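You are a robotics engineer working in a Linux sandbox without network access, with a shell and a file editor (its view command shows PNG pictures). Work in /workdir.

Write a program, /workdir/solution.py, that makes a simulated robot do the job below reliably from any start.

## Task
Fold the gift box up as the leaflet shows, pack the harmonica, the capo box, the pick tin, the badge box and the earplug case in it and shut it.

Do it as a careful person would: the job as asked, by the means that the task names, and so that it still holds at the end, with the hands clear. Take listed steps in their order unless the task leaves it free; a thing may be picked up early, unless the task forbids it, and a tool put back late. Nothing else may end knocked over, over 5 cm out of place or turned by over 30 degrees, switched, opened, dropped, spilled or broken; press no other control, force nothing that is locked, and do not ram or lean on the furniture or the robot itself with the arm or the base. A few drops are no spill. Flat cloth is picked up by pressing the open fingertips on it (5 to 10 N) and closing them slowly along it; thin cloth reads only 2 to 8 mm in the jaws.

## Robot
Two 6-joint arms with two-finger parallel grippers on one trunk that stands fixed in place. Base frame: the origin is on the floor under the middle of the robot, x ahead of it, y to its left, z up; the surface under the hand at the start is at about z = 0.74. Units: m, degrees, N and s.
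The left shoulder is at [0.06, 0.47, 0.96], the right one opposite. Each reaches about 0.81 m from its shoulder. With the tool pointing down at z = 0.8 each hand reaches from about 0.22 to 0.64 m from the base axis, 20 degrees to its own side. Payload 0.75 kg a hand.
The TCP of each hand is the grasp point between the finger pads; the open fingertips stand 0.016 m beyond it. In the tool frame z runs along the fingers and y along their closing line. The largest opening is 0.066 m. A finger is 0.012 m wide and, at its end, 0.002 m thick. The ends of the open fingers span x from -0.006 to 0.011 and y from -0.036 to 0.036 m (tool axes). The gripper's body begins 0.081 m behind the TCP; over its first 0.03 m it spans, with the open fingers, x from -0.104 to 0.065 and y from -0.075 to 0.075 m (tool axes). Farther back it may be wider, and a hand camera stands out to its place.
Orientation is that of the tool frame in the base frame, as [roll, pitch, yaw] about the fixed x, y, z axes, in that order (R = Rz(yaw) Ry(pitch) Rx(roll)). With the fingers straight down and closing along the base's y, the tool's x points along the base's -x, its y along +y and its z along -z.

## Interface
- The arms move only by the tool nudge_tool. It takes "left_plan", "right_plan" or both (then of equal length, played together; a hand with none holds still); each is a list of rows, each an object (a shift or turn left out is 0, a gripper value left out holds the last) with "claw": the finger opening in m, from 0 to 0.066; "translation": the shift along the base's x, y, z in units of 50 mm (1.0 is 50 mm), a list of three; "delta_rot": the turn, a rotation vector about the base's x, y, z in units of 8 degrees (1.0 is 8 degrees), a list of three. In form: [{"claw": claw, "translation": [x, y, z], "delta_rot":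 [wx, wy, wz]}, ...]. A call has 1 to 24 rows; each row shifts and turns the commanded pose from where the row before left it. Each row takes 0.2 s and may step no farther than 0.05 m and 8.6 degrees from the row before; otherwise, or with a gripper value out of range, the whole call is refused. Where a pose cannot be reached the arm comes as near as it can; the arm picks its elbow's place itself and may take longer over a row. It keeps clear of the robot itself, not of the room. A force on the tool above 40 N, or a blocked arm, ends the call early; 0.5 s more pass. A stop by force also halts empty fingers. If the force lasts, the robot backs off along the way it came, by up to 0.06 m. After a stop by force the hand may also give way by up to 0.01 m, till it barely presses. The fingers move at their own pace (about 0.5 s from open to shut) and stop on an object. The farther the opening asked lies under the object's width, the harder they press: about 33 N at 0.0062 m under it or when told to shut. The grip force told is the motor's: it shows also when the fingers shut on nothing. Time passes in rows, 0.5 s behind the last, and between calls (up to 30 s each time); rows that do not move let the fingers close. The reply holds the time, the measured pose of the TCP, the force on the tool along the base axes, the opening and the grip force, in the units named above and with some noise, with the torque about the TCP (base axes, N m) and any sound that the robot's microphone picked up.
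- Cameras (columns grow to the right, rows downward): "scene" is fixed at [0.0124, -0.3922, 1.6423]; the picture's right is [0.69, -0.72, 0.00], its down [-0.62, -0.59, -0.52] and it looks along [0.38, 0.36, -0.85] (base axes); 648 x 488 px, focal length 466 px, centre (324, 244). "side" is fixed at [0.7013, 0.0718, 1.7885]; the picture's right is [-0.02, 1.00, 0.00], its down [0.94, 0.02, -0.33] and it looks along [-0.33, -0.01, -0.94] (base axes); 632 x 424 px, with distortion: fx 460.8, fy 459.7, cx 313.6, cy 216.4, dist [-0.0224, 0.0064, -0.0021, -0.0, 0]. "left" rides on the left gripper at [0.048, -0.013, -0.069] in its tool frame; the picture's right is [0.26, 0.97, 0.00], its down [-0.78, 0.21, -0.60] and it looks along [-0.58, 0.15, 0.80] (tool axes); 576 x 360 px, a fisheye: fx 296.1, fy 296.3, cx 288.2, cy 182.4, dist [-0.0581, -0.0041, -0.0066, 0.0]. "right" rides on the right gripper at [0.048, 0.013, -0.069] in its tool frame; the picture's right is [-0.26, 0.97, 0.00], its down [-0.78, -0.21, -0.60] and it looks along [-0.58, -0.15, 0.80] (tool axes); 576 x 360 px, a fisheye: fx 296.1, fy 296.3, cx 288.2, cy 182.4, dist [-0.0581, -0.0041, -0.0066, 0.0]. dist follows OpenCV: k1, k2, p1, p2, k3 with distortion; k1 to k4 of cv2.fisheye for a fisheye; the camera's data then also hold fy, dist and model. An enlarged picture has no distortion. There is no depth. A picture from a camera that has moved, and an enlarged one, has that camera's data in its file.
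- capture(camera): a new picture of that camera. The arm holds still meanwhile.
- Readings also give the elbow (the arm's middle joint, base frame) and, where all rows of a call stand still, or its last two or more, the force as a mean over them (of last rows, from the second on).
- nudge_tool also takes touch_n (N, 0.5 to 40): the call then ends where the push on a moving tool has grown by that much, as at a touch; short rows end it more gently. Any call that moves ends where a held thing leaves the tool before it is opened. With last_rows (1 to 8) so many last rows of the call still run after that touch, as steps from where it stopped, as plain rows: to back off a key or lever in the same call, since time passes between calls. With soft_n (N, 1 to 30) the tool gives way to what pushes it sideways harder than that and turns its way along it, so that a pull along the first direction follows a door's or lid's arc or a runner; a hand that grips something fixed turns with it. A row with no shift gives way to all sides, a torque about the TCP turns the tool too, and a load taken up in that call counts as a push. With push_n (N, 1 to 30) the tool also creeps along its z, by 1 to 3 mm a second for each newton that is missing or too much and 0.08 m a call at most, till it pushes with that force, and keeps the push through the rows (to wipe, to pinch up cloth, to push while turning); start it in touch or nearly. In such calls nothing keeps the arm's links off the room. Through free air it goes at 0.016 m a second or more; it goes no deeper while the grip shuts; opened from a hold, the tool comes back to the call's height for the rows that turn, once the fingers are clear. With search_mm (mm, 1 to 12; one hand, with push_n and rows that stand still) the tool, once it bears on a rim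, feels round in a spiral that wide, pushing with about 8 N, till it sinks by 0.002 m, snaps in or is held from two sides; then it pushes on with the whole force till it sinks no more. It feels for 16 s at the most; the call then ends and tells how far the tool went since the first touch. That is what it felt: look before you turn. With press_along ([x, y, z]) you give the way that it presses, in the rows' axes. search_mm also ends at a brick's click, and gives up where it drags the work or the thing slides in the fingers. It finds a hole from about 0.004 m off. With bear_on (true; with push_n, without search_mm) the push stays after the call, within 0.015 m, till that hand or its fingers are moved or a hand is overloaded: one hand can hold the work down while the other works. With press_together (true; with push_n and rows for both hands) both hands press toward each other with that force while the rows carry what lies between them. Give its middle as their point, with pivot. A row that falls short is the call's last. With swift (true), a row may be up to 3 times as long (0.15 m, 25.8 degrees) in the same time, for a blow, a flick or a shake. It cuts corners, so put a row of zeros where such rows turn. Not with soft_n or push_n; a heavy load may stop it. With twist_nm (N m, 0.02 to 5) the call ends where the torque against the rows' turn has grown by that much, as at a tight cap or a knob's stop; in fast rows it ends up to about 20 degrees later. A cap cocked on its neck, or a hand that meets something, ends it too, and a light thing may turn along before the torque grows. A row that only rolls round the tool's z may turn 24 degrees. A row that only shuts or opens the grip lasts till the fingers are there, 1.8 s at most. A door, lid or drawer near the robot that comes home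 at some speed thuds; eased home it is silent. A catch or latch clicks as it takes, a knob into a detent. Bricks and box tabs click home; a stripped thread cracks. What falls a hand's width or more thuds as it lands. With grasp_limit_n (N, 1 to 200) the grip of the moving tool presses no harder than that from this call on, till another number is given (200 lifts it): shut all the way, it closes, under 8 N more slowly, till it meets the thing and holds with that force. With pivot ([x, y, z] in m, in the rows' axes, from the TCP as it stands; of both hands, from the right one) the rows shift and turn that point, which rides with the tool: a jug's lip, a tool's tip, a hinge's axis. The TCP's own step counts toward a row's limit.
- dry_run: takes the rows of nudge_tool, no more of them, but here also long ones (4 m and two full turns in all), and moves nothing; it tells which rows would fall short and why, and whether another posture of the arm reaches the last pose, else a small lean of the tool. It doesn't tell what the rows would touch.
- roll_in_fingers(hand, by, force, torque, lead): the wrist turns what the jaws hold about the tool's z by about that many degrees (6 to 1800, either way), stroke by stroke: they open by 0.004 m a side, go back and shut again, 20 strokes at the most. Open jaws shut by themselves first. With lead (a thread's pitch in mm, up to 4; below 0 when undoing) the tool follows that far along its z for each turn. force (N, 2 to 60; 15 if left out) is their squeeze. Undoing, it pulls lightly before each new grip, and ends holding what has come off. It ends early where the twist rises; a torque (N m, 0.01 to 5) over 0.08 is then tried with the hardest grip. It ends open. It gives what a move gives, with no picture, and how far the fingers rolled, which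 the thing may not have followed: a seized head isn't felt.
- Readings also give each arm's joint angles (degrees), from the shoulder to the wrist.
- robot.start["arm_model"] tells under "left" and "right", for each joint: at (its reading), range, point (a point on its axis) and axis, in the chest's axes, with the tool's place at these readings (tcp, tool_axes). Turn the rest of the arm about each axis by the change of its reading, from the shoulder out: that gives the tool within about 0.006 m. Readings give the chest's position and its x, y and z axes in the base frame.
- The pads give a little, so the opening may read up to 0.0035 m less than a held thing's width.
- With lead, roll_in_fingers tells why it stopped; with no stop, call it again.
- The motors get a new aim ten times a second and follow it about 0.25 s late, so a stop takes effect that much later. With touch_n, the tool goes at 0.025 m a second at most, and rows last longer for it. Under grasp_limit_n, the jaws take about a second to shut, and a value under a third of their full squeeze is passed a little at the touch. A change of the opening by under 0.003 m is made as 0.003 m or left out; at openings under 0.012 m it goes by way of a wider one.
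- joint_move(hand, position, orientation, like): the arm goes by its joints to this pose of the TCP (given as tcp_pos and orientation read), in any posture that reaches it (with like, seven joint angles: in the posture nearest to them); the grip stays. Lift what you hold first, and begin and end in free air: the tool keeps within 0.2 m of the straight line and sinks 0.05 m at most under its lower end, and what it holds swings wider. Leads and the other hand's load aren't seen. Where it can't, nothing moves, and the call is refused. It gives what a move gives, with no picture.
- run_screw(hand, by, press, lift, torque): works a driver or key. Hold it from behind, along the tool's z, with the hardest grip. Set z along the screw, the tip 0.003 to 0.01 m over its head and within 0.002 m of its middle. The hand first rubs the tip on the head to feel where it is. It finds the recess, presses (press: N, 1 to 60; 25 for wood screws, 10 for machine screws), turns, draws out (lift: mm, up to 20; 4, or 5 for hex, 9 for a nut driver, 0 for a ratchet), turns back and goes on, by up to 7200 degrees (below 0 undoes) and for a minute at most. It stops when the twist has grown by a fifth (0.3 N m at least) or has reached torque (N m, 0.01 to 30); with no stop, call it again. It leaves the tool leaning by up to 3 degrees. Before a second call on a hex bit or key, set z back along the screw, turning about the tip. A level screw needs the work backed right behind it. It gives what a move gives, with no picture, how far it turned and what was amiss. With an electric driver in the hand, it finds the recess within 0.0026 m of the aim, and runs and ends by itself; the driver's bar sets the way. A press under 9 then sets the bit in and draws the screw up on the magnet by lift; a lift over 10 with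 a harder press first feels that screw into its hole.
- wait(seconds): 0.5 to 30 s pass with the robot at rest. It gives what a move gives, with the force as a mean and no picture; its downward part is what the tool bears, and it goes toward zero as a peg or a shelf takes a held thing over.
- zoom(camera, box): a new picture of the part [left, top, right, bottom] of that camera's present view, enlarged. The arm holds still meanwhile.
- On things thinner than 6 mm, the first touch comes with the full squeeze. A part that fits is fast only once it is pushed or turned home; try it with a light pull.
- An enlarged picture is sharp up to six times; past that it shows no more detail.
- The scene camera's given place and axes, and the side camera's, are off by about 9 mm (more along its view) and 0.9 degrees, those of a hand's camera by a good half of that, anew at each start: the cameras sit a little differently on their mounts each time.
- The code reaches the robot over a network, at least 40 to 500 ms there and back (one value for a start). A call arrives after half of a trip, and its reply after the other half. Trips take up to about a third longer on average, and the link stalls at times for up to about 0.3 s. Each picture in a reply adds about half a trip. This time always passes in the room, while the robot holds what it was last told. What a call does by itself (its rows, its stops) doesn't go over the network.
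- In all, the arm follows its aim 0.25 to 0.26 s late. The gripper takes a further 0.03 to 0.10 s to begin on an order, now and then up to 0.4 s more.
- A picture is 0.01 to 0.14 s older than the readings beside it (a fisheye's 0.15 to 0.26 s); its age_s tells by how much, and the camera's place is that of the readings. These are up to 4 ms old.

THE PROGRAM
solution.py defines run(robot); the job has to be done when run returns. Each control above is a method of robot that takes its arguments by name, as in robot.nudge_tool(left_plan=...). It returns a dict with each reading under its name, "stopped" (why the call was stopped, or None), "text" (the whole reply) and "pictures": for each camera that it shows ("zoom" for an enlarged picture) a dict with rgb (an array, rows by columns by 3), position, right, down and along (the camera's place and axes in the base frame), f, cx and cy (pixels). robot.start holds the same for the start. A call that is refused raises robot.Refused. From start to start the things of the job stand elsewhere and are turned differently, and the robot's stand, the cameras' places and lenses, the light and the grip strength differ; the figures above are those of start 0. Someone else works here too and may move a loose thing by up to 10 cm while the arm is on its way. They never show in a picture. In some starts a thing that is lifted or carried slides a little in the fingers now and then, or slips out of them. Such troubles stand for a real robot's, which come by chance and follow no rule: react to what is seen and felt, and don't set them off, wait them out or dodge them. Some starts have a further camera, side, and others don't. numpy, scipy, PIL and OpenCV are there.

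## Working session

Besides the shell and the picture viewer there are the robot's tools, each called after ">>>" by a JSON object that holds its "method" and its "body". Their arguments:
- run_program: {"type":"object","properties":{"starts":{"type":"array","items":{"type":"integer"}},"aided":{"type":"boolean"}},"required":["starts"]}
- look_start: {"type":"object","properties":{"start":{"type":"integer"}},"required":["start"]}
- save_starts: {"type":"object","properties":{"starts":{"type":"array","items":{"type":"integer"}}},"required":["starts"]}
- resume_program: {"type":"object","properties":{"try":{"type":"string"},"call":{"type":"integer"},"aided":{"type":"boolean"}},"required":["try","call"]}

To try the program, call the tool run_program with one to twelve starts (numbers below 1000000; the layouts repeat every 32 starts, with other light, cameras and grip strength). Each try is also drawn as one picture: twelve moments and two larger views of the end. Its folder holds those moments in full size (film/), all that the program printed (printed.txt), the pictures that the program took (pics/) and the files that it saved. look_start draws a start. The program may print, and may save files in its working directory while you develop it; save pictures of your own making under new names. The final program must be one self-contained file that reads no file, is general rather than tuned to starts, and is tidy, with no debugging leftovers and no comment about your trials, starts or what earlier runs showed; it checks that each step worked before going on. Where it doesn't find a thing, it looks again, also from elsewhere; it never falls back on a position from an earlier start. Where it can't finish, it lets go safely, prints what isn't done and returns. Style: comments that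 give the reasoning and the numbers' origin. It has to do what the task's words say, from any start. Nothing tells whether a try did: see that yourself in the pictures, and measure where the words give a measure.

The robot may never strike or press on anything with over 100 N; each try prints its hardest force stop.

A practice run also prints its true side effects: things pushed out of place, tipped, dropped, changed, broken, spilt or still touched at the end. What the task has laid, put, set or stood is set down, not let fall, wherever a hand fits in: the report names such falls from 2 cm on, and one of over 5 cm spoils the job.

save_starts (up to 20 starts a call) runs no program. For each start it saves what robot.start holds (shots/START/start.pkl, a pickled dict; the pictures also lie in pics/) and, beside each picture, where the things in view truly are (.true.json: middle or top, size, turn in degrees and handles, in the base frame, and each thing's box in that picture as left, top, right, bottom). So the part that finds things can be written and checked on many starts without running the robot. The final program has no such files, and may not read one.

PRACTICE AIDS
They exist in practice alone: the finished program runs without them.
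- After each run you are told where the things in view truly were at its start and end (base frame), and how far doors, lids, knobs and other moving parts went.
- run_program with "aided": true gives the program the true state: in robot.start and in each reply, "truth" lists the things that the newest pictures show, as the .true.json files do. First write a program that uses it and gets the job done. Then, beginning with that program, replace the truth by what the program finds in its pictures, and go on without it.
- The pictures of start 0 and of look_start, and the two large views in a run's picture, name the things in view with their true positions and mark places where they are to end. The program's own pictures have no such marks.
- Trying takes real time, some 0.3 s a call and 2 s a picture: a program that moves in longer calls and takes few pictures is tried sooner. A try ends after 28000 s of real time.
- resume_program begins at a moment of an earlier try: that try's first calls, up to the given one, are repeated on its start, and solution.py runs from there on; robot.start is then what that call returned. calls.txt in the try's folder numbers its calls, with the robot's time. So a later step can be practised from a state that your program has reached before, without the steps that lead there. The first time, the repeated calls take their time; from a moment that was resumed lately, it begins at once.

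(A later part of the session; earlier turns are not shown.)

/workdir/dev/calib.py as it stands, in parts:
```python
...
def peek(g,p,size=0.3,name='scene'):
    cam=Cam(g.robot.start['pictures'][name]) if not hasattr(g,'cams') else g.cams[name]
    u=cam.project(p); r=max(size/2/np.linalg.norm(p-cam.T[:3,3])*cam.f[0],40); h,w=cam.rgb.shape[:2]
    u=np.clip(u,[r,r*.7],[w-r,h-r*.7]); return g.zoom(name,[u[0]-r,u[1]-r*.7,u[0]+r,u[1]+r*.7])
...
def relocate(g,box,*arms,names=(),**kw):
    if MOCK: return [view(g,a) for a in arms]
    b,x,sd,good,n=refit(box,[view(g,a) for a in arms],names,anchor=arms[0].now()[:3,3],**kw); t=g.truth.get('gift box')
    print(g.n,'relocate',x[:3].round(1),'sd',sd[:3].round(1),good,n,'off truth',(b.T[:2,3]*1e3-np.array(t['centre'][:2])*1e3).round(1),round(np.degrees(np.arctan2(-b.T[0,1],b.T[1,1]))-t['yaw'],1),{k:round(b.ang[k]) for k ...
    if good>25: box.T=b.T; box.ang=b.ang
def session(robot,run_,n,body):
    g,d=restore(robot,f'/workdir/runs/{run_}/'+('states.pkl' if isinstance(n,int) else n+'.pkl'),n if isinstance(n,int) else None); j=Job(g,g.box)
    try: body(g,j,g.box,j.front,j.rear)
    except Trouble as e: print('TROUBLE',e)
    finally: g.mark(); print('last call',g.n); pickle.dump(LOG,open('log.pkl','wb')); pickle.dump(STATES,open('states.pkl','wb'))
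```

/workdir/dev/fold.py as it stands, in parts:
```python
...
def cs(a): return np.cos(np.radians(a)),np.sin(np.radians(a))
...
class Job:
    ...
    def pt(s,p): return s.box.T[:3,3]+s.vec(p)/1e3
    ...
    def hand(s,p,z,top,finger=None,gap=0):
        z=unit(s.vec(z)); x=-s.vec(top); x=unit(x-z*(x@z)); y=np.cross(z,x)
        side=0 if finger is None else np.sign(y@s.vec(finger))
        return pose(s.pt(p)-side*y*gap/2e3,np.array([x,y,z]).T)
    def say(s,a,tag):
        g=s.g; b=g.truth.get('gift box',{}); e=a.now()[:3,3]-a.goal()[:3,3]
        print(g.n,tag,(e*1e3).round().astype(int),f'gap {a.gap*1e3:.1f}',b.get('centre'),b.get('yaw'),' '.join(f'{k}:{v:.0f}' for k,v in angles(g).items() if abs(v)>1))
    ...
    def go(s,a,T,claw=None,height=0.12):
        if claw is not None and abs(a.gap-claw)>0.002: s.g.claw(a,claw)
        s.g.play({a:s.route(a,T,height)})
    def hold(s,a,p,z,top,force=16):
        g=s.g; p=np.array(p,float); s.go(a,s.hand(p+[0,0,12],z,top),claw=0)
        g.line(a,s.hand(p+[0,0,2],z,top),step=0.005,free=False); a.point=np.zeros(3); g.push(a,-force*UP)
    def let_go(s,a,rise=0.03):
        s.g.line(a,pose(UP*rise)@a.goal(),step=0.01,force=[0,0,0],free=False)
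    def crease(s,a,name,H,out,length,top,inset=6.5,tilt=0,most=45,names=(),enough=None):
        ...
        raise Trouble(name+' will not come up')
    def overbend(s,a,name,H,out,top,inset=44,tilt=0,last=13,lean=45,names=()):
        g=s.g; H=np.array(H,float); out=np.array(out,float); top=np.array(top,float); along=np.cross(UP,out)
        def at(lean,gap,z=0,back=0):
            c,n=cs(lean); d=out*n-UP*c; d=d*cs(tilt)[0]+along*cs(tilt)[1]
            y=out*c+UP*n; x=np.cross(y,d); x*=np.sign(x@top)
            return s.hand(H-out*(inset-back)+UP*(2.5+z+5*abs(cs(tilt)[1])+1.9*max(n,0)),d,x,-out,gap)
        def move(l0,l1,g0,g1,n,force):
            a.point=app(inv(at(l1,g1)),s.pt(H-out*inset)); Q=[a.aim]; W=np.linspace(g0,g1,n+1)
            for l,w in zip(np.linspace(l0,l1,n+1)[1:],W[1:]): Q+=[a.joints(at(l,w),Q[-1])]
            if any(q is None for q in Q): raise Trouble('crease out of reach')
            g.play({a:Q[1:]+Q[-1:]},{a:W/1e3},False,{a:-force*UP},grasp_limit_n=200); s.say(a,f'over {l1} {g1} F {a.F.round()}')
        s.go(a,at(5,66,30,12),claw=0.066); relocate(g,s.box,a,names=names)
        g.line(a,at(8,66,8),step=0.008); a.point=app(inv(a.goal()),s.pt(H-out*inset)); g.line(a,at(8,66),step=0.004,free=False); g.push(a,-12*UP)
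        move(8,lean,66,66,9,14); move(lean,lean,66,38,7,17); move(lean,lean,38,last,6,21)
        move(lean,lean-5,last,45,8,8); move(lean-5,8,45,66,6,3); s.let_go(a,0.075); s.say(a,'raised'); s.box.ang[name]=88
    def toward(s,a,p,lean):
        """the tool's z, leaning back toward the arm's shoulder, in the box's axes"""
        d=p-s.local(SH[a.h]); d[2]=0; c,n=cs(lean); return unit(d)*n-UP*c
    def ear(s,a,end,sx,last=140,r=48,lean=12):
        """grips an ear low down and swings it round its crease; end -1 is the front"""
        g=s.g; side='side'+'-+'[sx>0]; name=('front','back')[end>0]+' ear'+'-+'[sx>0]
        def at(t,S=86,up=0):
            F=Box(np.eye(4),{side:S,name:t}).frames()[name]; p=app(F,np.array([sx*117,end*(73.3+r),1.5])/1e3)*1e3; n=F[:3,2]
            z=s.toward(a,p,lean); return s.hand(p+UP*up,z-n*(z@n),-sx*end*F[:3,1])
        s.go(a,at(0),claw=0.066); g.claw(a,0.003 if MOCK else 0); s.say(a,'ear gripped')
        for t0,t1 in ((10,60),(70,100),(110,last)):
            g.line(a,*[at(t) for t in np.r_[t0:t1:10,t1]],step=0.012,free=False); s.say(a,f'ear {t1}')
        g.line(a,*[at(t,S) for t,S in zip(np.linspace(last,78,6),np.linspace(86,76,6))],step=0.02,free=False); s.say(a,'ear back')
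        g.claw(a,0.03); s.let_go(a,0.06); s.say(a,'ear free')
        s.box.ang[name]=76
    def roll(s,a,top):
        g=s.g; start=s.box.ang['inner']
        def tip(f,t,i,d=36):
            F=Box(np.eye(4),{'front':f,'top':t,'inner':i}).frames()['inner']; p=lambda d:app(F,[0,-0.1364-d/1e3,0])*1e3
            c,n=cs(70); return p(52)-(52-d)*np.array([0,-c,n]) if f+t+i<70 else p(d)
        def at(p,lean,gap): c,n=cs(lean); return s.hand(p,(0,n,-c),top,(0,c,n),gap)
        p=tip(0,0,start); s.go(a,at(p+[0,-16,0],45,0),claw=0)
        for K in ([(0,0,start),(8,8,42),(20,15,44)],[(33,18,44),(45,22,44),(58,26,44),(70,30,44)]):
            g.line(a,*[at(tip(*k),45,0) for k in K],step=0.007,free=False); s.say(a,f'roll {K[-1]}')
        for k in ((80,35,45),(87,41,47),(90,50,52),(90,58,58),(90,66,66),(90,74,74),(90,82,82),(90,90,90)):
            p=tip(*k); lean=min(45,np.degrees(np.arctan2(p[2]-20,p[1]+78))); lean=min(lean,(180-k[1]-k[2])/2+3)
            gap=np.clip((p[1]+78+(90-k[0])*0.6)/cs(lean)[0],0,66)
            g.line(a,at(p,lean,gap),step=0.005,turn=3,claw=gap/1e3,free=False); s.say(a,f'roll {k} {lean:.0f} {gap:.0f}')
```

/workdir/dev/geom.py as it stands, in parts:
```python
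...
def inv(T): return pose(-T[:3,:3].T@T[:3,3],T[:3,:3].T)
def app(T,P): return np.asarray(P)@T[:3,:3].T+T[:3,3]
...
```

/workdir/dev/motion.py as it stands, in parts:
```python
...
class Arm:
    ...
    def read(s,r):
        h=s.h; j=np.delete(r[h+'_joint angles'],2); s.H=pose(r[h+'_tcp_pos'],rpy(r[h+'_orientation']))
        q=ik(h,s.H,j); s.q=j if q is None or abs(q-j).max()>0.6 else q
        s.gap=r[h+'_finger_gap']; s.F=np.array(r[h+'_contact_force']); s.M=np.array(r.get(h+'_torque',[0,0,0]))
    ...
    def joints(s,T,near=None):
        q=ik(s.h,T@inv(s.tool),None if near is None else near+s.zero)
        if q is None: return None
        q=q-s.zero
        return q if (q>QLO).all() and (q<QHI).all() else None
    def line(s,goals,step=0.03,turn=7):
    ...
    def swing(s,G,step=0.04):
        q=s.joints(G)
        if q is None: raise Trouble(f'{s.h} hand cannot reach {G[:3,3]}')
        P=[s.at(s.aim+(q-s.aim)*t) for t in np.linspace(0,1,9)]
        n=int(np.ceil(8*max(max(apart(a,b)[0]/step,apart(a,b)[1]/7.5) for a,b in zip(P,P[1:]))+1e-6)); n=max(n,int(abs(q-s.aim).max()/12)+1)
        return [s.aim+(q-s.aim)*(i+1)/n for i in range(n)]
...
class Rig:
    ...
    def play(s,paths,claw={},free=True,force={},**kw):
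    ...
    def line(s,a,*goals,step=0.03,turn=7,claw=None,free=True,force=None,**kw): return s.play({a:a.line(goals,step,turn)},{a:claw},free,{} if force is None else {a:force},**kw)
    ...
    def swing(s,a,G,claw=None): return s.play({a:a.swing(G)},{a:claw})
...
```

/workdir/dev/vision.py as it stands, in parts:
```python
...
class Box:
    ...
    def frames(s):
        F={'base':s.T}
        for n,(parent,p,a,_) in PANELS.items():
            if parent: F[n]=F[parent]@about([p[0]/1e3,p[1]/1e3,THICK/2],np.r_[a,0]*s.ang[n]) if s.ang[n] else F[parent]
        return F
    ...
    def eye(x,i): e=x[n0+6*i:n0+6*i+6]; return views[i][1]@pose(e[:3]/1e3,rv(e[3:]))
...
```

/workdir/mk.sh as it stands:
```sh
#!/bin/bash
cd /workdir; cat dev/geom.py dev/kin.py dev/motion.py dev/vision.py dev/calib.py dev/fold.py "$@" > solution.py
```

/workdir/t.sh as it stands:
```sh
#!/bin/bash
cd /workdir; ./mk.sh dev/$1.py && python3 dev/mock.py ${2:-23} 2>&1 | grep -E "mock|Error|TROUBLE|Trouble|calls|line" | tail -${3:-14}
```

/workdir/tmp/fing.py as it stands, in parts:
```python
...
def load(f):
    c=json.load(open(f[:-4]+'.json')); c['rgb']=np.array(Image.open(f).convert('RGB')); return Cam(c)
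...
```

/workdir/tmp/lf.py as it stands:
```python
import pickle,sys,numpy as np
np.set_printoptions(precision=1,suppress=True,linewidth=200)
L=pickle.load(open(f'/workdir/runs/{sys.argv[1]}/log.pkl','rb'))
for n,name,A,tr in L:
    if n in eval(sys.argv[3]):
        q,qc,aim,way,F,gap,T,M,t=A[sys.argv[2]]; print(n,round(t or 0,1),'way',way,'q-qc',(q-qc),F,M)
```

```bash
cd /workdir && cat > dev/e16.py <<'E'
def body(g,j,box,F,B):
    j.crease(F,'inner',(0,-136.4,0),(0,-1,0),52,(1,0,0),5,enough=25)
    g.swing(F,j.hand((0,-150,130),(0,-0.1,-1),(0,1,0)),claw=0.066); relocate(g,box,F,names=['side-','side+','inner'])
    j.hold(B,(0,80,0),(0,-0.6,-1),(1,0,0),20)
    j.ear(F,-1,-1,145); j.ear(F,-1,1,145)
    j.go(F,j.hand((0,-170,110),(0,0.2,-1),(0,1,0)),claw=0.066); relocate(g,box,F,names=['inner'])
def run(robot): session(robot,'034_start23',138,body)
E
./t.sh e16
```

```text
calls 45 time 74.00000000000001
```

>>> {"method": "resume_program", "body": {"try": "034_start23", "call": 138, "aided": true}}

```text
start 23: the program ran to its end; ended at 355 s after 42 calls; force stops 0; side effects: gift box is still touched; gift box back is still touched; picture: runs/038_start23/film.png
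truly, at the start (base frame, m): gift box middle [0.388, -0.06, 0.741], turned -4.0 degrees; harmonica middle [0.428, -0.369, 0.75], turned -20.0 degrees; gift box inside top [0.388, -0.059, 0.743], turned -4.0 degrees; capo box middle [0.598, -0.346, 0.75], turned 98.0 degrees; pick tin middle [0.325, -0.477, 0.749], turned 149.0 degrees; badge box middle [0.291, 0.298, 0.749], turned 172.0 degrees; earplug case middle [0.473, 0.441, 0.75], turned -24.0 degrees; gift box inner wall middle [0.375, -0.222, 0.741], turned to -0.0 degrees (shut 90.0, open 0.0); gift box wall top middle [0.378, -0.193, 0.741], turned to -0.0 degrees (shut 90.0, open 0.0); gift box front wall middle [0.38, -0.163, 0.741], turned to -0.0 degrees (shut 90.0, open 0.0); gift box right front ear middle [0.503, -0.172, 0.741], turned to -0.0 degrees (shut 90.0, open 0.0); gift box left front ear middle [0.257, -0.153, 0.741], turned to -0.0 degrees (shut 90.0, open 0.0); gift box left back ear middle [0.273, 0.051, 0.741], turned to 0.0 degrees (shut 90.0, open 0.0); gift box left lid wing middle [0.291, 0.152, 0.741], turned to 0.0 degrees (shut 90.0, open 0.0); gift box left side middle [0.265, -0.051, 0.741], turned to 0.0 degrees (shut 90.0, open 0.0); gift box back wall middle [0.395, 0.043, 0.741], turned to -0.0 degrees (shut 90.0, open 0.0)
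truly, at the end (base frame, m): gift box middle [0.39, -0.067, 0.742], turned -6.0 degrees; harmonica middle [0.428, -0.369, 0.75], turned -20.0 degrees; gift box inside top [0.39, -0.065, 0.743], turned -6.0 degrees; capo box middle [0.598, -0.346, 0.75], turned 98.0 degrees; pick tin middle [0.325, -0.477, 0.749], turned 149.0 degrees; badge box middle [0.291, 0.298, 0.749], turned 172.0 degrees; earplug case middle [0.473, 0.441, 0.75], turned -24.0 degrees; gift box back wall middle [0.4, 0.036, 0.741], turned to 0.0 degrees (shut 90.0, open 0.0); gift box right back ear middle [0.506, 0.025, 0.766], turned to -0.0 degrees (shut 90.0, open 0.0); gift box inner wall middle [0.374, -0.225, 0.755], turned to 30.1 degrees (shut 90.0, open 0.0); gift box left back ear middle [0.294, 0.046, 0.766], turned to -0.0 degrees (shut 90.0, open 0.0); gift box lid middle [0.41, 0.134, 0.741], turned to -0.0 degrees (shut 90.0, open 0.0); gift box wall top middle [0.377, -0.199, 0.742], turned to 0.0 degrees (shut 90.0, open 0.0); gift box right side middle [0.496, -0.077, 0.766], turned to 67.9 degrees (shut 90.0, open 0.0); gift box front wall middle [0.38, -0.169, 0.742], turned to -0.1 degrees (shut 90.0, open 0.0); gift box left side middle [0.284, -0.056, 0.766], turned to 68.1 degrees (shut 90.0, open 0.0)
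truly, parts that move: gift box inner wall turns from 90 (shut) to 0 (open) degrees: -0 at the start, -0 to 63.6 on the way, 30.1 at the end; gift box wall top turns from 90 (shut) to 0 (open) degrees: -0 at the start, -0 to 8 on the way, 0 at the end; gift box front wall turns from 90 (shut) to 0 (open) degrees: -0 at the start, -0.1 to -0 on the way, -0.1 at the end; gift box right front ear turns from 90 (shut) to 0 (open) degrees: -0 at the start, -1.2 to 145.1 on the way, 74.6 at the end; gift box left front ear turns from 90 (shut) to 0 (open) degrees: -0 at the start, -0.1 to 142.6 on the way, 73.1 at the end; gift box left back ear turns from 90 (shut) to 0 (open) degrees: 0 at the start, 0 to 0 on the way, -0 at the end; gift box left lid wing turns from 90 (shut) to 0 (open) degrees: 0 at the start, 0 to 0 on the way, 0 at the end; gift box left side turns from 90 (shut) to 0 (open) degrees: 0 at the start, 0 to 80.8 on the way, 68.1 at the end
141 relocate [-1.3  0.6  0. ] sd [1.2 0.9 0.3] 55 55 off truth [ 1.  -2.6] -0.4 {}
144 down -2.1 [0 0 0] gap 65.8 [0.393, -0.064, 0.742] -5.0 inner wall:19 -side:67 +side:68
147 pinch 51.2 50.2 lean [1 0 0] gap 46.4 [0.393, -0.066, 0.742] -5.0 inner wall:64 wall top:8 -side:67 +side:68
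151 raised [ 3  0 -1] gap 66.0 [0.392, -0.062, 0.742] -5.0 inner wall:30 -side:67 +side:68
154 relocate [0.6 1.1 0.1] sd [1.2 0.7 0.3] 227 232 off truth [ 2.5 -4.3] -0.3 {'side-': 68, 'side+': 67, 'inner': 32}
161 ear gripped [-1 -3 -3] gap 1.8 [0.392, -0.063, 0.742] -5.0 inner wall:30 +side:68
162 ear 60 [ 2 -1  0] gap 2.0 [0.392, -0.062, 0.741] -5.0 inner wall:30 -front ear:60 -side:81
163 ear 100 [3 2 2] gap 2.0 [0.392, -0.062, 0.741] -5.0 inner wall:30 -front ear:99 -side:79
164 ear 145 [3 3 1] gap 2.8 [0.393, -0.064, 0.741] -5.0 -front ear:143 -side:78 +side:67
165 ear back [ 5 -2 -1] gap 2.0 [0.392, -0.064, 0.743] -5.0 inner wall:30 -front ear:77 -side:78 back wall:1
167 ear free [ 4 -1  0] gap 30.0 [0.392, -0.064, 0.741] -5.0 inner wall:30 -front ear:73 -side:68
170 ear gripped [ 2  1 -1] gap 2.2 [0.392, -0.064, 0.741] -5.0 inner wall:30 +front ear:-1 +side:84
171 ear 60 [2 0 0] gap 2.0 [0.392, -0.064, 0.742] -5.0 inner wall:30 +front ear:59 +side:88
172 ear 100 [ 4 -2  2] gap 2.0 [0.392, -0.064, 0.741] -5.0 inner wall:30 +front ear:100 +side:83
173 ear 145 [ 3 -3  1] gap 2.2 [0.392, -0.064, 0.741] -5.0 +front ear:145 -side:68 +side:82
174 ear back [-7  9 -7] gap 5.2 [0.39, -0.067, 0.744] -6.0 inner wall:30 +front ear:92 back wall:2 +side:92
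176 ear free [ 2 -1 -2] gap 30.4 [0.39, -0.067, 0.742] -6.0 inner wall:30 +front ear:75 +side:68
180 relocate [-2.1 -3.2 -0.4] sd [1.3 0.8 0.2] 183 183 off truth [ 2.1 -2.6] 0.3 {'inner': 30}
last call 180
```

```bash
cd /workdir && python3 - <<'E'
s=open('dev/fold.py').read()
i=s.index('    def overbend('); k=s.index('    def toward(')
open('tmp/overbend.py','w').write(s[i:k])
i=s.index('    def roll(')
new='''    def roll(s,a,top):
        g=s.g; start=s.box.ang['inner']
        def tip(f,t,i,d=43):
            F=Box(np.eye(4),{'front':f,'top':t,'inner':i}).frames()['inner']; p=lambda d:app(F,[0,-0.1364-d/1e3,0])*1e3
            c,n=cs(70); return p(52)-(52-d)*np.array([0,-c,n]) if f+t+i<70 else p(d)
        def at(p,lean,gap): c,n=cs(lean); return s.hand(p,(0,n,-c),top,(0,c,n),gap)
        def go(K,gaps=None):
            Q=[a.aim]; W=[]
            for n,k in enumerate(K):
                p=tip(*k); lean=np.clip(np.degrees(np.arctan2(p[2]-30,p[1]+81)),0,45); back=-81 if lean>0 else -79
                gap=min((p[1]-back)/cs(lean)[0],66) if gaps is None else gaps[n]
                Q.append(a.joints(at(p,lean,gap),Q[-1])); W.append(gap/1e3)
            g.play({a:Q[1:]},{a:W[:1]+W[:-1]},False); s.say(a,f'roll {k} {lean:.0f} {gap:.0f}')
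        def steps(n,*K): return np.concatenate([np.linspace(p,q,n+1)[1:] for p,q in zip(K,K[1:])])
        p=tip(0,0,start); s.go(a,at(p+[0,-16,0],45,0),claw=0); g.line(a,at(p+[0,-3,0],45,0),step=0.007)
        go(steps(4,(0,0,start),(10,8,48),(25,12,56)),[0]*8)
        go(steps(5,(25,12,56),(45,14,60),(65,15,62)),np.linspace(6,66,10))
        K=[(65,15,62),(78,17,66),(83,22,72),(85,28,82),(85,35,95),(85,43,108),(86,52,118),(88,60,119)]
        for p,q in zip(K,K[1:]): go(steps(4,p,q))
        g.line(a,s.hand((0,-73,16),(0,0,-1),top),claw=0.006,free=False); s.say(a,'pinched')
        g.line(a,s.hand((0,-73,7),(0,0,-1),top),step=0.003,free=False); s.say(a,'down')
'''
open('dev/fold.py','w').write(s[:i]+new)
E
cat > dev/e16.py <<'E'
def body(g,j,box,F,B):
    j.roll(F,(1,0,0)); peek(g,j.pt((0,-60,20)),0.4)
def run(robot): session(robot,'038_start23',180,body)
E
./t.sh e16
```

```text
calls 15 time 23.200000000000006
```

>>> {"method": "resume_program", "body": {"try": "038_start23", "call": 180, "aided": true}}

```text
start 23: the program ran to its end; ended at 373 s after 9 calls; force stops 1, the hardest at 40 N; side effects: gift box is still touched; gift box inner is still touched; gift box back is still touched; picture: runs/039_start23/film.png
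truly, at the start (base frame, m): gift box middle [0.388, -0.06, 0.741], turned -4.0 degrees; harmonica middle [0.428, -0.369, 0.75], turned -20.0 degrees; gift box inside top [0.388, -0.059, 0.743], turned -4.0 degrees; capo box middle [0.598, -0.346, 0.75], turned 98.0 degrees; pick tin middle [0.325, -0.477, 0.749], turned 149.0 degrees; badge box middle [0.291, 0.298, 0.749], turned 172.0 degrees; earplug case middle [0.473, 0.441, 0.75], turned -24.0 degrees; gift box inner wall middle [0.375, -0.222, 0.741], turned to -0.0 degrees (shut 90.0, open 0.0); gift box wall top middle [0.378, -0.193, 0.741], turned to -0.0 degrees (shut 90.0, open 0.0); gift box front wall middle [0.38, -0.163, 0.741], turned to -0.0 degrees (shut 90.0, open 0.0); gift box right front ear middle [0.503, -0.172, 0.741], turned to -0.0 degrees (shut 90.0, open 0.0); gift box left front ear middle [0.257, -0.153, 0.741], turned to -0.0 degrees (shut 90.0, open 0.0); gift box left back ear middle [0.273, 0.051, 0.741], turned to 0.0 degrees (shut 90.0, open 0.0); gift box left lid wing middle [0.291, 0.152, 0.741], turned to 0.0 degrees (shut 90.0, open 0.0); gift box left side middle [0.265, -0.051, 0.741], turned to 0.0 degrees (shut 90.0, open 0.0); gift box back wall middle [0.395, 0.043, 0.741], turned to -0.0 degrees (shut 90.0, open 0.0)
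truly, at the end (base frame, m): gift box middle [0.393, -0.064, 0.741], turned -5.0 degrees; harmonica middle [0.428, -0.369, 0.75], turned -20.0 degrees; gift box inside top [0.394, -0.062, 0.743], turned -5.0 degrees; capo box middle [0.598, -0.346, 0.75], turned 98.0 degrees; pick tin middle [0.325, -0.477, 0.749], turned 149.0 degrees; badge box middle [0.291, 0.298, 0.749], turned 172.0 degrees; earplug case middle [0.473, 0.441, 0.75], turned -24.0 degrees; gift box wall top middle [0.388, -0.13, 0.797], turned to 13.7 degrees (shut 90.0, open 0.0); gift box back wall middle [0.402, 0.039, 0.741], turned to 0.0 degrees (shut 90.0, open 0.0); gift box inner wall middle [0.39, -0.103, 0.805], turned to 54.3 degrees (shut 90.0, open 0.0); gift box front wall middle [0.387, -0.136, 0.768], turned to 99.8 degrees (shut 90.0, open 0.0); gift box right front ear middle [0.471, -0.127, 0.775], turned to 123.5 degrees (shut 90.0, open 0.0); gift box left front ear middle [0.306, -0.114, 0.775], turned to 123.6 degrees (shut 90.0, open 0.0); gift box right back ear middle [0.507, 0.03, 0.766], turned to 0.0 degrees (shut 90.0, open 0.0); gift box left back ear middle [0.296, 0.047, 0.766], turned to -0.0 degrees (shut 90.0, open 0.0); gift box lid middle [0.41, 0.137, 0.742], turned to -0.0 degrees (shut 90.0, open 0.0)
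truly, parts that move: gift box inner wall turns from 90 (shut) to 0 (open) degrees: -0 at the start, -0 to 63.6 on the way, 54.3 at the end; gift box wall top turns from 90 (shut) to 0 (open) degrees: -0 at the start, -0 to 13.8 on the way, 13.7 at the end; gift box front wall turns from 90 (shut) to 0 (open) degrees: -0 at the start, -0.1 to 100.2 on the way, 99.8 at the end; gift box right front ear turns from 90 (shut) to 0 (open) degrees: -0 at the start, -1.2 to 145.1 on the way, 123.5 at the end; gift box left front ear turns from 90 (shut) to 0 (open) degrees: -0 at the start, -0.1 to 142.6 on the way, 123.6 at the end; gift box left back ear turns from 90 (shut) to 0 (open) degrees: 0 at the start, 0 to 0 on the way, -0 at the end; gift box left lid wing turns from 90 (shut) to 0 (open) degrees: 0 at the start, 0 to 0 on the way, 0 at the end; gift box left side turns from 90 (shut) to 0 (open) degrees: 0 at the start, 0 to 80.8 on the way, 68.1 at the end
184 roll [25. 12. 56.] 45 0 [ 2 -1 -1] gap 0.0 [0.391, -0.065, 0.747] -5.0 inner wall:60 wall top:11 front wall:19 +front ear:75 -front ear:73 back wall:4
185 roll [65. 15. 62.] 45 66 [3 0 3] gap 59.4 [0.392, -0.066, 0.741] -5.0 inner wall:63 wall top:11 front wall:66 +front ear:78 -front ear:78
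186 roll [78. 17. 66.] 45 48 [4 1 3] gap 42.4 [0.392, -0.066, 0.741] -5.0 inner wall:49 wall top:6 front wall:94 +front ear:106 -front ear:106
187 roll [83. 22. 72.] 39 55 [4 2 7] gap 55.0 [0.392, -0.066, 0.741] -5.0 inner wall:52 wall top:9 front wall:99 +front ear:118 -front ear:118
188 roll [85. 28. 82.] 25 49 [ 6  3 17] gap 50.2 [0.392, -0.065, 0.741] -5.0 inner wall:53 wall top:13 front wall:100 +front ear:122 -front ear:122
189 !! ['stopped in row 4 (right hand): the force on the tool passed its limit at 40 N (the readings are from after the']
TROUBLE stopped in row 4 (right hand): the force on the tool passed its limit at 40 N (the readings are from after the stop); the commanded pose is now the measured one
last call 189
```

```bash
cd /workdir && cat > tmp/lb.py <<'E'
import pickle,sys,numpy as np
exec(open('/workdir/dev/geom.py').read())
np.set_printoptions(precision=1,suppress=True,linewidth=200)
L=pickle.load(open(f'/workdir/runs/{sys.argv[1]}/log.pkl','rb')); S=pickle.load(open(f'/workdir/runs/{sys.argv[1]}/states.pkl','rb')); h=sys.argv[2]
for n,name,A,tr in L:
    if n in eval(sys.argv[3]):
        q,qc,aim,way,F,gap,T,M,t=A[h]; B=inv(pickle.loads(S[max(k for k in S if k<=n)])['T'])
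        print(n,name[:5],f'gap {gap*1e3:.1f}','tips',app(B@T,[0,gap/2,0])*1e3,app(B@T,[0,-gap/2,0])*1e3,'z',(B@T)[:3,2].round(2)*10,'F',B[:3,:3]@F,'dq',q-aim,'q5 %.0f'%q[4])
E
python3 tmp/lb.py 039_start23 right "range(183,190)"; ls runs/039_start23/film runs/039_start23/pics
```

```text
183 nudge gap 0.0 tips [   0.4 -184.1   15.4] [   0.4 -184.1   15.4] z [ 0.1  7.  -7.1] F [-7.3 -4.2  2.1] dq [-0.1  0.2  0.2  0.4 -0.5  0.4] q5 42
184 nudge gap 0.0 tips [   1.9 -130.    69.6] [   1.9 -130.    69.6] z [ 0.   7.  -7.1] F [-2.5 -6.6 -8.4] dq [-0.1  0.3 -0.4 -0.7 -0.2  0.7] q5 40
185 nudge gap 59.4 tips [  2.8 -68.8  84.5] [   3.  -110.5   42.2] z [-0.   7.1 -7. ] F [-9.5 -9.9  8.2] dq [-0.3 -0.  -0.5 -0.4  0.5  0.3] q5 37
186 nudge gap 42.4 tips [  3.6 -47.6  77. ] [  3.9 -77.3  46.8] z [ 0.   7.1 -7. ] F [-8.6 -9.4  8.9] dq [-0.3 -0.1 -0.6 -0.2  0.4  0. ] q5 35
187 nudge gap 55.0 tips [  3.7 -36.6  72.1] [  3.7 -78.8  36.8] z [ 0.   6.4 -7.7] F [-5.2 -8.1 -1.3] dq [-0.5 -0.5 -0.5  0.1  1.  -0. ] q5 32
188 nudge gap 50.2 tips [  5.3 -32.9  69. ] [  5.6 -77.8  46.4] z [ 0.   4.5 -8.9] F [-16.6 -22.5  21.7] dq [-0.6 -1.7 -0.8  0.4  1.6 -0.5] q5 33
189 nudge gap 46.8 tips [  6.2 -31.9  68.5] [  7.2 -75.5  51.5] z [ 0.1  3.6 -9.3] F [7.6 4.3 4.2] dq [ -3.5  -4.9   5.4  15.1  -6.6 -16.3] q5 37
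runs/039_start23/film:
00_268s.png
01_283s.png
02_283s.png
03_299s.png
04_315s.png
05_315s.png
06_335s.png
07_335s.png
08_353s.png
09_372s.png
10_372s.png
11_373s.png

runs/039_start23/pics:
218_right.json
218_right.png
```

View /workdir/runs/039_start23/film.png

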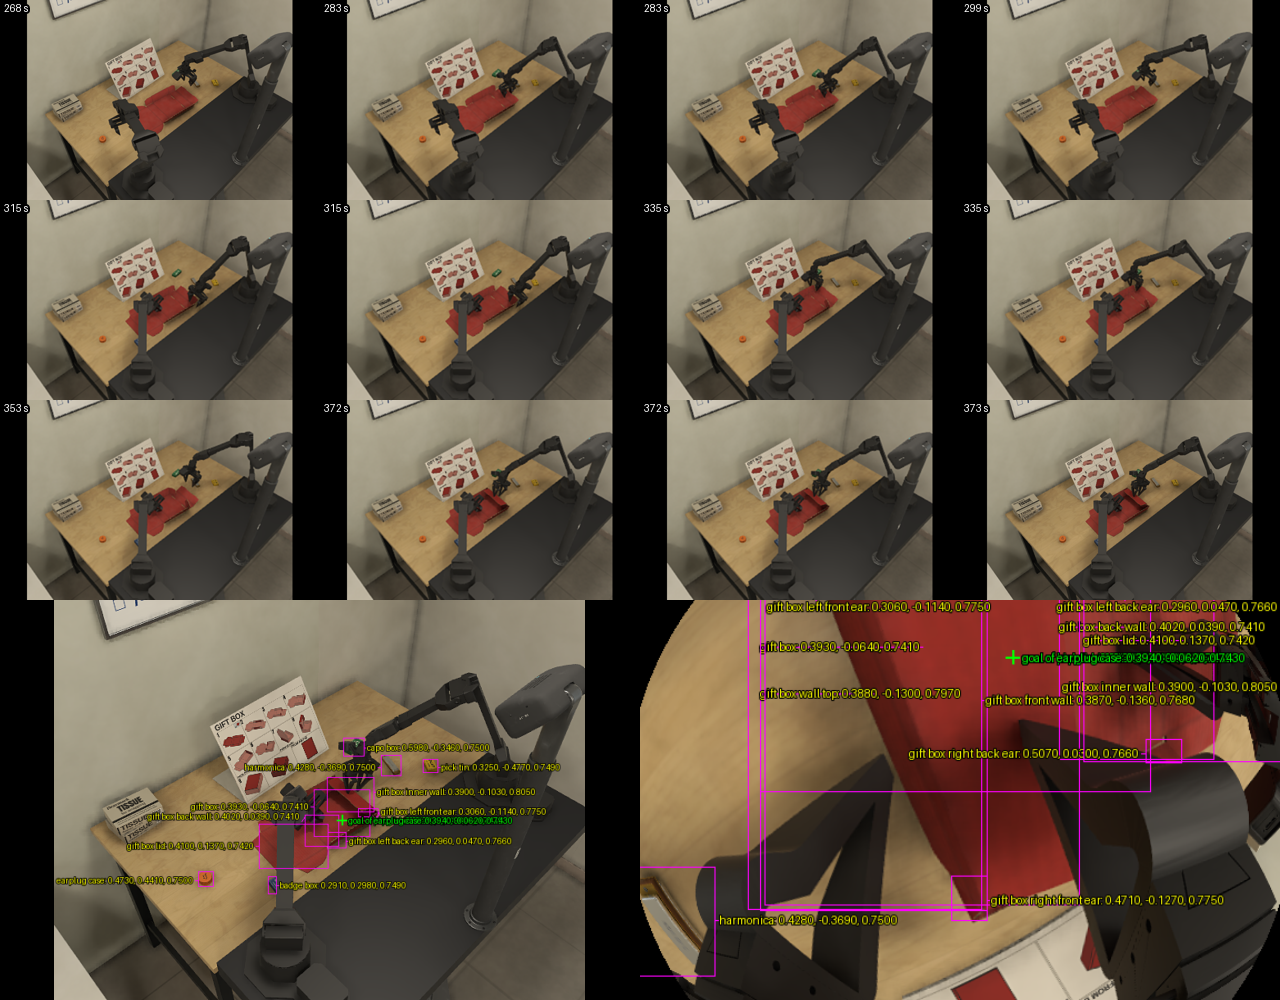

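```bash
cd /workdir && python3 tmp/lb.py 037_start23 right "range(143,148)"; python3 tmp/lf.py 037_start23 right "range(143,148)"; grep -n "147" runs/037_start23/calls.txt | tail -2 | cut -c1-600
```

```text
143 nudge gap 66.0 tips [-116.2  -26.6   14. ] [-50.8 -26.6   5. ] z [-1.4  0.1 -9.9] F [0.1 3.3 6. ] dq [-0.  -0.1 -0.4  0.2 -0.1 -0.1] q5 55
144 nudge gap 65.8 tips [-116.   -26.7   13.3] [-50.8 -26.7   4.4] z [-1.4  0.1 -9.9] F [-0.4  0.6 13. ] dq [-0.1  0.  -0.4  0.2 -0.2 -0.2] q5 55
145 nudge gap 64.8 tips [-96.5 -28.1  49.7] [-50.  -27.6   4.6] z [-7.   0.1 -7.2] F [-14.2 -13.7  14.1] dq [ 0.  -0.1 -0.3 -0.2 -0.6 -0.3] q5 94
146 nudge gap 35.6 tips [-78.6 -28.4  29.7] [-53.4 -28.1   4.6] z [-7.1  0.  -7.1] F [-8.7 -9.  18.5] dq [ 0.1  0.2 -0.4  0.2  0.  -0.3] q5 95
147 nudge gap 13.8 tips [-66.6 -27.1  16.1] [-57.  -26.9   6.2] z [-7.2 -0.1 -7. ] F [9.5 9.9 1. ] dq [ 0.5  0.3 -0.8  0.5  1.1 -0.4] q5 98
143 273.8 way [-1.   1.  -0.8  1.  -1.  -1. ] q-qc [ 0.3  0.6 -0.1 -0.6  0.1  0.3] [0.4 3.3 6. ] [-0.4  0.2  0.1]
144 275.0 way [-1.   1.  -0.8  1.  -1.  -1. ] q-qc [ 0.3 -0.3 -0.6 -0.6  0.1  0.3] [-0.3  0.6 13. ] [-0.1 -0.5  0.2]
145 277.6 way [-1.  1. -1.  1.  1. -1.] q-qc [ 0.2 -0.5  0.  -0.2 -0.1  0.2] [-15.4 -12.3  14.1] [-0.  -0.7 -0.1]
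146 280.6 way [-1.  1. -1. -1.  1. -1.] q-qc [ 0.3 -0.4 -0.2  0.6  0.8  0.3] [-9.5 -8.1 18.5] [ 0.1 -0.3 -0.2]
147 282.8 way [-1.   1.  -1.  -1.   1.  -0.9] q-qc [ 0.7 -0.5 -0.7  1.3  2.3  0.3] [10.4  8.9  1. ] [ 0.  -0.3 -0.1]
82:82 147.6 s capture
147:147 282.8 s nudge_tool
```

```bash
cd /workdir && cat > dev/e16.py <<'E'
def body(g,j,box,F,B):
    j.hold(B,(0,100,0),(0,-0.6,-1),(1,0,0),20)
    a=F; sx=-1; out=np.array([sx,0,0.])
    def at(t,r=46,du=0,dz=0):
        c,n=cs(t); return j.hand(out*(96.5+r*c+1.5*n+du)+[0,-15,1.5+r*n-1.5*c+dz],(0,0.1,-1),(0,-1,0),out,66)
    j.go(a,at(90,du=32),claw=0.066)
    g.line(a,at(90),at(100),at(110),at(120),step=0.008,free=False); j.say(a,'120')
    for t in (130,140,148,156,164,172):
        g.line(a,at(t),step=0.004,free=False); j.say(a,f'{t} {a.F.round()}')
    g.line(a,*[at(t) for t in (150,130,110,90)],at(90,du=20),step=0.012,free=False); j.let_go(a,0.04); j.say(a,'free')
def run(robot): session(robot,'038_start23',154,body)
E
./t.sh e16
```

```text
calls 15 time 24.9
```

>>> {"method": "resume_program", "body": {"try": "038_start23", "call": 154, "aided": true}}

```text
start 23: the program ran to its end; ended at 323 s after 13 calls; force stops 1, the hardest at 40 N; side effects: gift box back is still touched; gift box left side is still touched; picture: runs/040_start23/film.png
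truly, at the start (base frame, m): gift box middle [0.388, -0.06, 0.741], turned -4.0 degrees; harmonica middle [0.428, -0.369, 0.75], turned -20.0 degrees; gift box inside top [0.388, -0.059, 0.743], turned -4.0 degrees; capo box middle [0.598, -0.346, 0.75], turned 98.0 degrees; pick tin middle [0.325, -0.477, 0.749], turned 149.0 degrees; badge box middle [0.291, 0.298, 0.749], turned 172.0 degrees; earplug case middle [0.473, 0.441, 0.75], turned -24.0 degrees; gift box inner wall middle [0.375, -0.222, 0.741], turned to -0.0 degrees (shut 90.0, open 0.0); gift box wall top middle [0.378, -0.193, 0.741], turned to -0.0 degrees (shut 90.0, open 0.0); gift box front wall middle [0.38, -0.163, 0.741], turned to -0.0 degrees (shut 90.0, open 0.0); gift box right front ear middle [0.503, -0.172, 0.741], turned to -0.0 degrees (shut 90.0, open 0.0); gift box left front ear middle [0.257, -0.153, 0.741], turned to -0.0 degrees (shut 90.0, open 0.0); gift box left back ear middle [0.273, 0.051, 0.741], turned to 0.0 degrees (shut 90.0, open 0.0); gift box left lid wing middle [0.291, 0.152, 0.741], turned to 0.0 degrees (shut 90.0, open 0.0); gift box left side middle [0.265, -0.051, 0.741], turned to 0.0 degrees (shut 90.0, open 0.0); gift box back wall middle [0.395, 0.043, 0.741], turned to -0.0 degrees (shut 90.0, open 0.0)
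truly, at the end (base frame, m): gift box middle [0.394, -0.061, 0.741], turned -5.0 degrees; harmonica middle [0.428, -0.369, 0.75], turned -20.0 degrees; gift box inside top [0.395, -0.06, 0.743], turned -5.0 degrees; capo box middle [0.598, -0.346, 0.75], turned 98.0 degrees; pick tin middle [0.325, -0.477, 0.749], turned 149.0 degrees; badge box middle [0.291, 0.298, 0.749], turned 172.0 degrees; earplug case middle [0.473, 0.441, 0.75], turned -24.0 degrees; gift box back wall middle [0.404, 0.042, 0.741], turned to 0.0 degrees (shut 90.0, open 0.0); gift box left side middle [0.321, -0.055, 0.755], turned to 148.4 degrees (shut 90.0, open 0.0); gift box left back ear middle [0.322, 0.045, 0.767], turned to -28.3 degrees (shut 90.0, open 0.0); gift box front wall middle [0.385, -0.164, 0.742], turned to 0.1 degrees (shut 90.0, open 0.0); gift box left front ear middle [0.305, -0.153, 0.767], turned to -28.2 degrees (shut 90.0, open 0.0); gift box lid middle [0.412, 0.139, 0.742], turned to -0.0 degrees (shut 90.0, open 0.0); gift box right back ear middle [0.51, 0.032, 0.766], turned to 0.1 degrees (shut 90.0, open 0.0); gift box wall top middle [0.383, -0.194, 0.742], turned to 0.0 degrees (shut 90.0, open 0.0); gift box right side middle [0.501, -0.071, 0.766], turned to 67.4 degrees (shut 90.0, open 0.0)
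truly, parts that move: gift box inner wall turns from 90 (shut) to 0 (open) degrees: -0 at the start, -0 to 63.6 on the way, 30.3 at the end; gift box wall top turns from 90 (shut) to 0 (open) degrees: -0 at the start, -0 to 8 on the way, 0 at the end; gift box front wall turns from 90 (shut) to 0 (open) degrees: -0 at the start, -0 to 0.1 on the way, 0.1 at the end; gift box right front ear turns from 90 (shut) to 0 (open) degrees: -0 at the start, -0.1 to -0 on the way, -0.1 at the end; gift box left front ear turns from 90 (shut) to 0 (open) degrees: -0 at the start, -28.2 to -0 on the way, -28.2 at the end; gift box left back ear turns from 90 (shut) to 0 (open) degrees: 0 at the start, -28.3 to 0 on the way, -28.3 at the end; gift box left lid wing turns from 90 (shut) to 0 (open) degrees: 0 at the start, 0 to 0.1 on the way, 0.1 at the end; gift box left side turns from 90 (shut) to 0 (open) degrees: 0 at the start, 0 to 148.4 on the way, 148.4 at the end
161 120 [-2  1 -1] gap 66.0 [0.392, -0.062, 0.741] -5.0 -side:119 +side:68
162 130 [-14. -14.   4.] [-1  1 -1] gap 66.0 [0.392, -0.062, 0.741] -5.0 -side:130 +side:68
163 140 [-17. -15.   8.] [-3  1  0] gap 66.0 [0.392, -0.062, 0.741] -5.0 -front ear:-2 -back ear:-3 -side:137 +side:68
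164 148 [-21. -19.  12.] [-5  3  3] gap 66.0 [0.392, -0.062, 0.741] -5.0 -front ear:-7 -back ear:-7 -side:141 +side:68
165 156 [-21. -19.  16.] [-5  4  7] gap 66.0 [0.393, -0.062, 0.741] -5.0 -front ear:-14 -back ear:-14 -side:144 +side:67
166 164 [-22. -22.  23.] [-6  4 11] gap 66.0 [0.394, -0.061, 0.741] -5.0 -front ear:-21 -back ear:-22 -side:147 +side:67
167 !! ['stopped in row 2 (right hand): the force on the tool passed its limit at 40 N (the readings are from after the']
TROUBLE stopped in row 2 (right hand): the force on the tool passed its limit at 40 N (the readings are from after the stop); the commanded pose is now the measured one
last call 167
```

```bash
cd /workdir && python3 - <<'E'
s=open('dev/fold.py').read()
i=s.index('    def overbend('); k=s.index('    def toward(')
new='''    def flatten(s,a,sx):
        g=s.g; out=np.array([sx,0,0.])
        def at(t,r=48,du=0):
            c,n=cs(t); return s.hand(out*(96.5+r*c+1.5*n+du)+[0,-15,1.5+r*n-1.5*c],(0,0.15,-1),(0,-1,0),out,66)
        s.go(a,at(90,du=32),claw=0.066)
        g.line(a,*[at(t) for t in np.r_[90:141:10]],step=0.008,free=False); s.say(a,'140')
        for t in (150,157,162,166,170,174):
            g.line(a,at(t),step=0.004,free=False); s.say(a,f'{t} {a.F.round()}')
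            if np.linalg.norm(a.F)>35: break
        g.line(a,*[at(t) for t in (150,130,110,90)],at(90,du=16),step=0.012,free=False); s.let_go(a,0.03); s.say(a,'free'); s.box.ang['side'+'-+'[sx>0]]=79
'''
s=s[:i]+new+s[k:]
s=s.replace("back=-81 if lean>0 else -79","back=-81-max(86-k[0],0)*0.9-(3 if lean>10 else 0) if lean>0 else -79")
s=s.replace("g.line(a,*[at(t,S) for t,S in zip(np.linspace(last,78,6),np.linspace(86,76,6))],step=0.02,free=False)","g.line(a,*[at(t,S) for t,S in zip(np.linspace(last,78,6),np.linspace(86,80,6))],step=0.02,claw=0.012,free=False)")
open('dev/fold.py','w').write(s)
E
cat > dev/e16.py <<'E'
def body(g,j,box,F,B):
    j.hold(B,(0,100,0),(0,-0.6,-1),(1,0,0),20)
    j.flatten(F,-1); j.flatten(F,1)
    j.ear(F,-1,-1,145); j.ear(F,-1,1,145)
    j.let_go(B,0.02); j.hold(B,(0,35,0),(0,-0.6,-1),(1,0,0),20)
    j.go(F,j.hand((0,-170,110),(0,0.2,-1),(0,1,0)),claw=0.066); relocate(g,box,F,names=['inner'])
    j.roll(F,(1,0,0)); peek(g,j.pt((0,-60,20)),0.4)
def run(robot): session(robot,'038_start23',154,body)
E
./t.sh e16
```

```text
   ## mock call 206 {'ld405-back ear+': 11}
   ## mock call 207 {'ld405-back ear+': 11}
   ## mock call 208 {'ld405-back ear+': 11}
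   ## mock call 209 {'ld405-back ear+': 11}
   ## mock call 210 {'ld405-back ear+': 11}
   ## mock call 211 {'ld405-back ear+': 11}
   ## mock call 212 {'ld405-back ear+': 11}
   ## mock call 213 {'ld405-back ear+': 11}
   ## mock call 214 {'ld405-back ear+': 11}
   ## mock call 215 {'ld405-back ear+': 11}
   ## mock call 216 {'ld405-back ear+': 11}
   ## mock call 217 {'ld405-back ear+': 11}
   ## mock call 218 {'ld405-back ear+': 11}
calls 65 time 106.7
```

>>> {"method": "resume_program", "body": {"try": "038_start23", "call": 154, "aided": true}}

```text
start 23: the program ran to its end; ended at 403 s after 52 calls; force stops 1, the hardest at 41 N; side effects: gift box is still touched; gift box roll is still touched; picture: runs/041_start23/film.png
truly, at the start (base frame, m): gift box middle [0.388, -0.06, 0.741], turned -4.0 degrees; harmonica middle [0.428, -0.369, 0.75], turned -20.0 degrees; gift box inside top [0.388, -0.059, 0.743], turned -4.0 degrees; capo box middle [0.598, -0.346, 0.75], turned 98.0 degrees; pick tin middle [0.325, -0.477, 0.749], turned 149.0 degrees; badge box middle [0.291, 0.298, 0.749], turned 172.0 degrees; earplug case middle [0.473, 0.441, 0.75], turned -24.0 degrees; gift box inner wall middle [0.375, -0.222, 0.741], turned to -0.0 degrees (shut 90.0, open 0.0); gift box wall top middle [0.378, -0.193, 0.741], turned to -0.0 degrees (shut 90.0, open 0.0); gift box front wall middle [0.38, -0.163, 0.741], turned to -0.0 degrees (shut 90.0, open 0.0); gift box right front ear middle [0.503, -0.172, 0.741], turned to -0.0 degrees (shut 90.0, open 0.0); gift box left front ear middle [0.257, -0.153, 0.741], turned to -0.0 degrees (shut 90.0, open 0.0); gift box left back ear middle [0.273, 0.051, 0.741], turned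 to 0.0 degrees (shut 90.0, open 0.0); gift box left lid wing middle [0.291, 0.152, 0.741], turned to 0.0 degrees (shut 90.0, open 0.0); gift box left side middle [0.265, -0.051, 0.741], turned to 0.0 degrees (shut 90.0, open 0.0); gift box back wall middle [0.395, 0.043, 0.741], turned to -0.0 degrees (shut 90.0, open 0.0)
truly, at the end (base frame, m): gift box middle [0.396, -0.055, 0.741], turned -2.0 degrees; harmonica middle [0.428, -0.369, 0.75], turned -20.0 degrees; gift box inside top [0.396, -0.053, 0.743], turned -2.0 degrees; capo box middle [0.598, -0.346, 0.75], turned 98.0 degrees; pick tin middle [0.325, -0.477, 0.749], turned 149.0 degrees; badge box middle [0.291, 0.298, 0.749], turned 172.0 degrees; earplug case middle [0.473, 0.441, 0.75], turned -24.0 degrees; gift box inner wall middle [0.392, -0.174, 0.813], turned to 32.2 degrees (shut 90.0, open 0.0); gift box wall top middle [0.392, -0.168, 0.785], turned to -0.2 degrees (shut 90.0, open 0.0); gift box front wall middle [0.392, -0.149, 0.762], turned to 49.7 degrees (shut 90.0, open 0.0); gift box back wall middle [0.399, 0.048, 0.742], turned to 0.0 degrees (shut 90.0, open 0.0); gift box right front ear middle [0.468, -0.138, 0.774], turned to 75.4 degrees (shut 90.0, open 0.0); gift box left front ear middle [0.316, -0.134, 0.775], turned to 74.1 degrees (shut 90.0, open 0.0); gift box right side middle [0.499, -0.058, 0.767], turned to 75.5 degrees (shut 90.0, open 0.0); gift box right back ear middle [0.505, 0.044, 0.766], turned to -5.9 degrees (shut 90.0, open 0.0); gift box left side middle [0.292, -0.051, 0.767], turned to 73.9 degrees (shut 90.0, open 0.0)
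truly, parts that move: gift box inner wall turns from 90 (shut) to 0 (open) degrees: -0 at the start, -0 to 58.7 on the way, 32.2 at the end; gift box wall top turns from 90 (shut) to 0 (open) degrees: -0 at the start, -0.2 to 10.4 on the way, -0.2 at the end; gift box front wall turns from 90 (shut) to 0 (open) degrees: -0 at the start, -0 to 49.8 on the way, 49.7 at the end; gift box right front ear turns from 90 (shut) to 0 (open) degrees: -0 at the start, -19.2 to 143.8 on the way, 75.4 at the end; gift box left front ear turns from 90 (shut) to 0 (open) degrees: -0 at the start, -16.7 to 142.3 on the way, 74.1 at the end; gift box left back ear turns from 90 (shut) to 0 (open) degrees: 0 at the start, -16.9 to 0 on the way, -5.5 at the end; gift box left lid wing turns from 90 (shut) to 0 (open) degrees: 0 at the start, 0 to 0.1 on the way, 0.1 at the end; gift box left side turns from 90 (shut) to 0 (open) degrees: 0 at the start, 0 to 145.3 on the way, 73.9 at the end
ear:-6 -side:80 +back ear:-16 +side:144
173 174 [ 9.  2. 17.] [17  0 18] gap 66.0 [0.394, -0.062, 0.741] -5.0 +front ear:-19 -back ear:-6 -side:80 +back ear:-19 +side:145
175 free [-1  1 -3] gap 66.0 [0.394, -0.062, 0.741] -5.0 +front ear:-6 -back ear:-6 -side:80 +back ear:-6 +side:84
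177 ear gripped [-1 -2 -4] gap 2.0 [0.394, -0.062, 0.741] -5.0 inner wall:30 -front ear:-2 -back ear:-6 -side:84 +back ear:-6
178 ear 60 [ 3 -1  0] gap 2.0 [0.394, -0.062, 0.741] -5.0 inner wall:30 -front ear:60 -back ear:-6 -side:80 +back ear:-6
179 ear 100 [3 2 3] gap 2.0 [0.394, -0.062, 0.741] -5.0 inner wall:30 -front ear:99 -back ear:-6 -side:78 +back ear:-6
180 ear 145 [4 1 1] gap 3.0 [0.394, -0.064, 0.742] -4.0 -front ear:142 -back ear:-6 -side:76 +back ear:-6 +side:84
181 ear back [ 2  0 -1] gap 12.0 [0.394, -0.064, 0.741] -4.0 inner wall:30 -front ear:75 -back ear:-6 -side:75 +back ear:-6
183 ear free [ 2 -1 -1] gap 30.0 [0.394, -0.064, 0.741] -4.0 inner wall:30 -front ear:74 -back ear:-6 -side:75 +back ear:-6
186 ear gripped [ 1 -1 -2] gap 2.0 [0.394, -0.064, 0.742] -4.0 inner wall:30 +front ear:3 -back ear:-6 +back ear:-6 +side:87
187 ear 60 [ 1  0 -1] gap 2.0 [0.394, -0.065, 0.742] -4.0 inner wall:30 +front ear:61 -back ear:-6 +back ear:-6 +side:88
188 ear 100 [3 0 1] gap 2.0 [0.394, -0.065, 0.741] -4.0 inner wall:30 +front ear:101 -back ear:-6 +back ear:-6 +side:84
189 ear 145 [1 0 0] gap 2.2 [0.393, -0.065, 0.741] -4.0 inner wall:30 +front ear:144 -back ear:-6 +back ear:-6 +side:83
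190 ear back [ 1  0 -2] gap 12.2 [0.393, -0.065, 0.741] -4.0 inner wall:30 +front ear:74 -back ear:-6 +back ear:-6 +side:80
192 ear free [ 3 -1  0] gap 30.2 [0.393, -0.065, 0.741] -4.0 inner wall:30 +front ear:73 -back ear:-6 +back ear:-6 +side:80
200 relocate [-1.5  2.1  1.4] sd [1.3 0.8 0.3] 167 171 off truth [ 1.9 -3.2] 0.1 {'inner': 31}
204 roll [25. 12. 56.] 45 0 [ 2 -3 -2] gap 0.0 [0.391, -0.061, 0.741] -4.0 inner wall:59 wall top:10 front wall:23 +front ear:73 -front ear:74 -side:75 +back ear:-6 +side:80
205 roll [65. 15. 62.] 45 66 [  4 -10   0] gap 60.2 [0.392, -0.06, 0.741] -3.0 inner wall:32 wall top:1 front wall:40 +front ear:73 -front ear:74 -side:75 +back ear:-6 +side:78
206 !! ['stopped in row 4 (right hand): the force on the tool passed its limit at 41 N (the readings are from after the']
TROUBLE stopped in row 4 (right hand): the force on the tool passed its limit at 41 N (the readings are from after the stop); the commanded pose is now the measured one
last call 206
```

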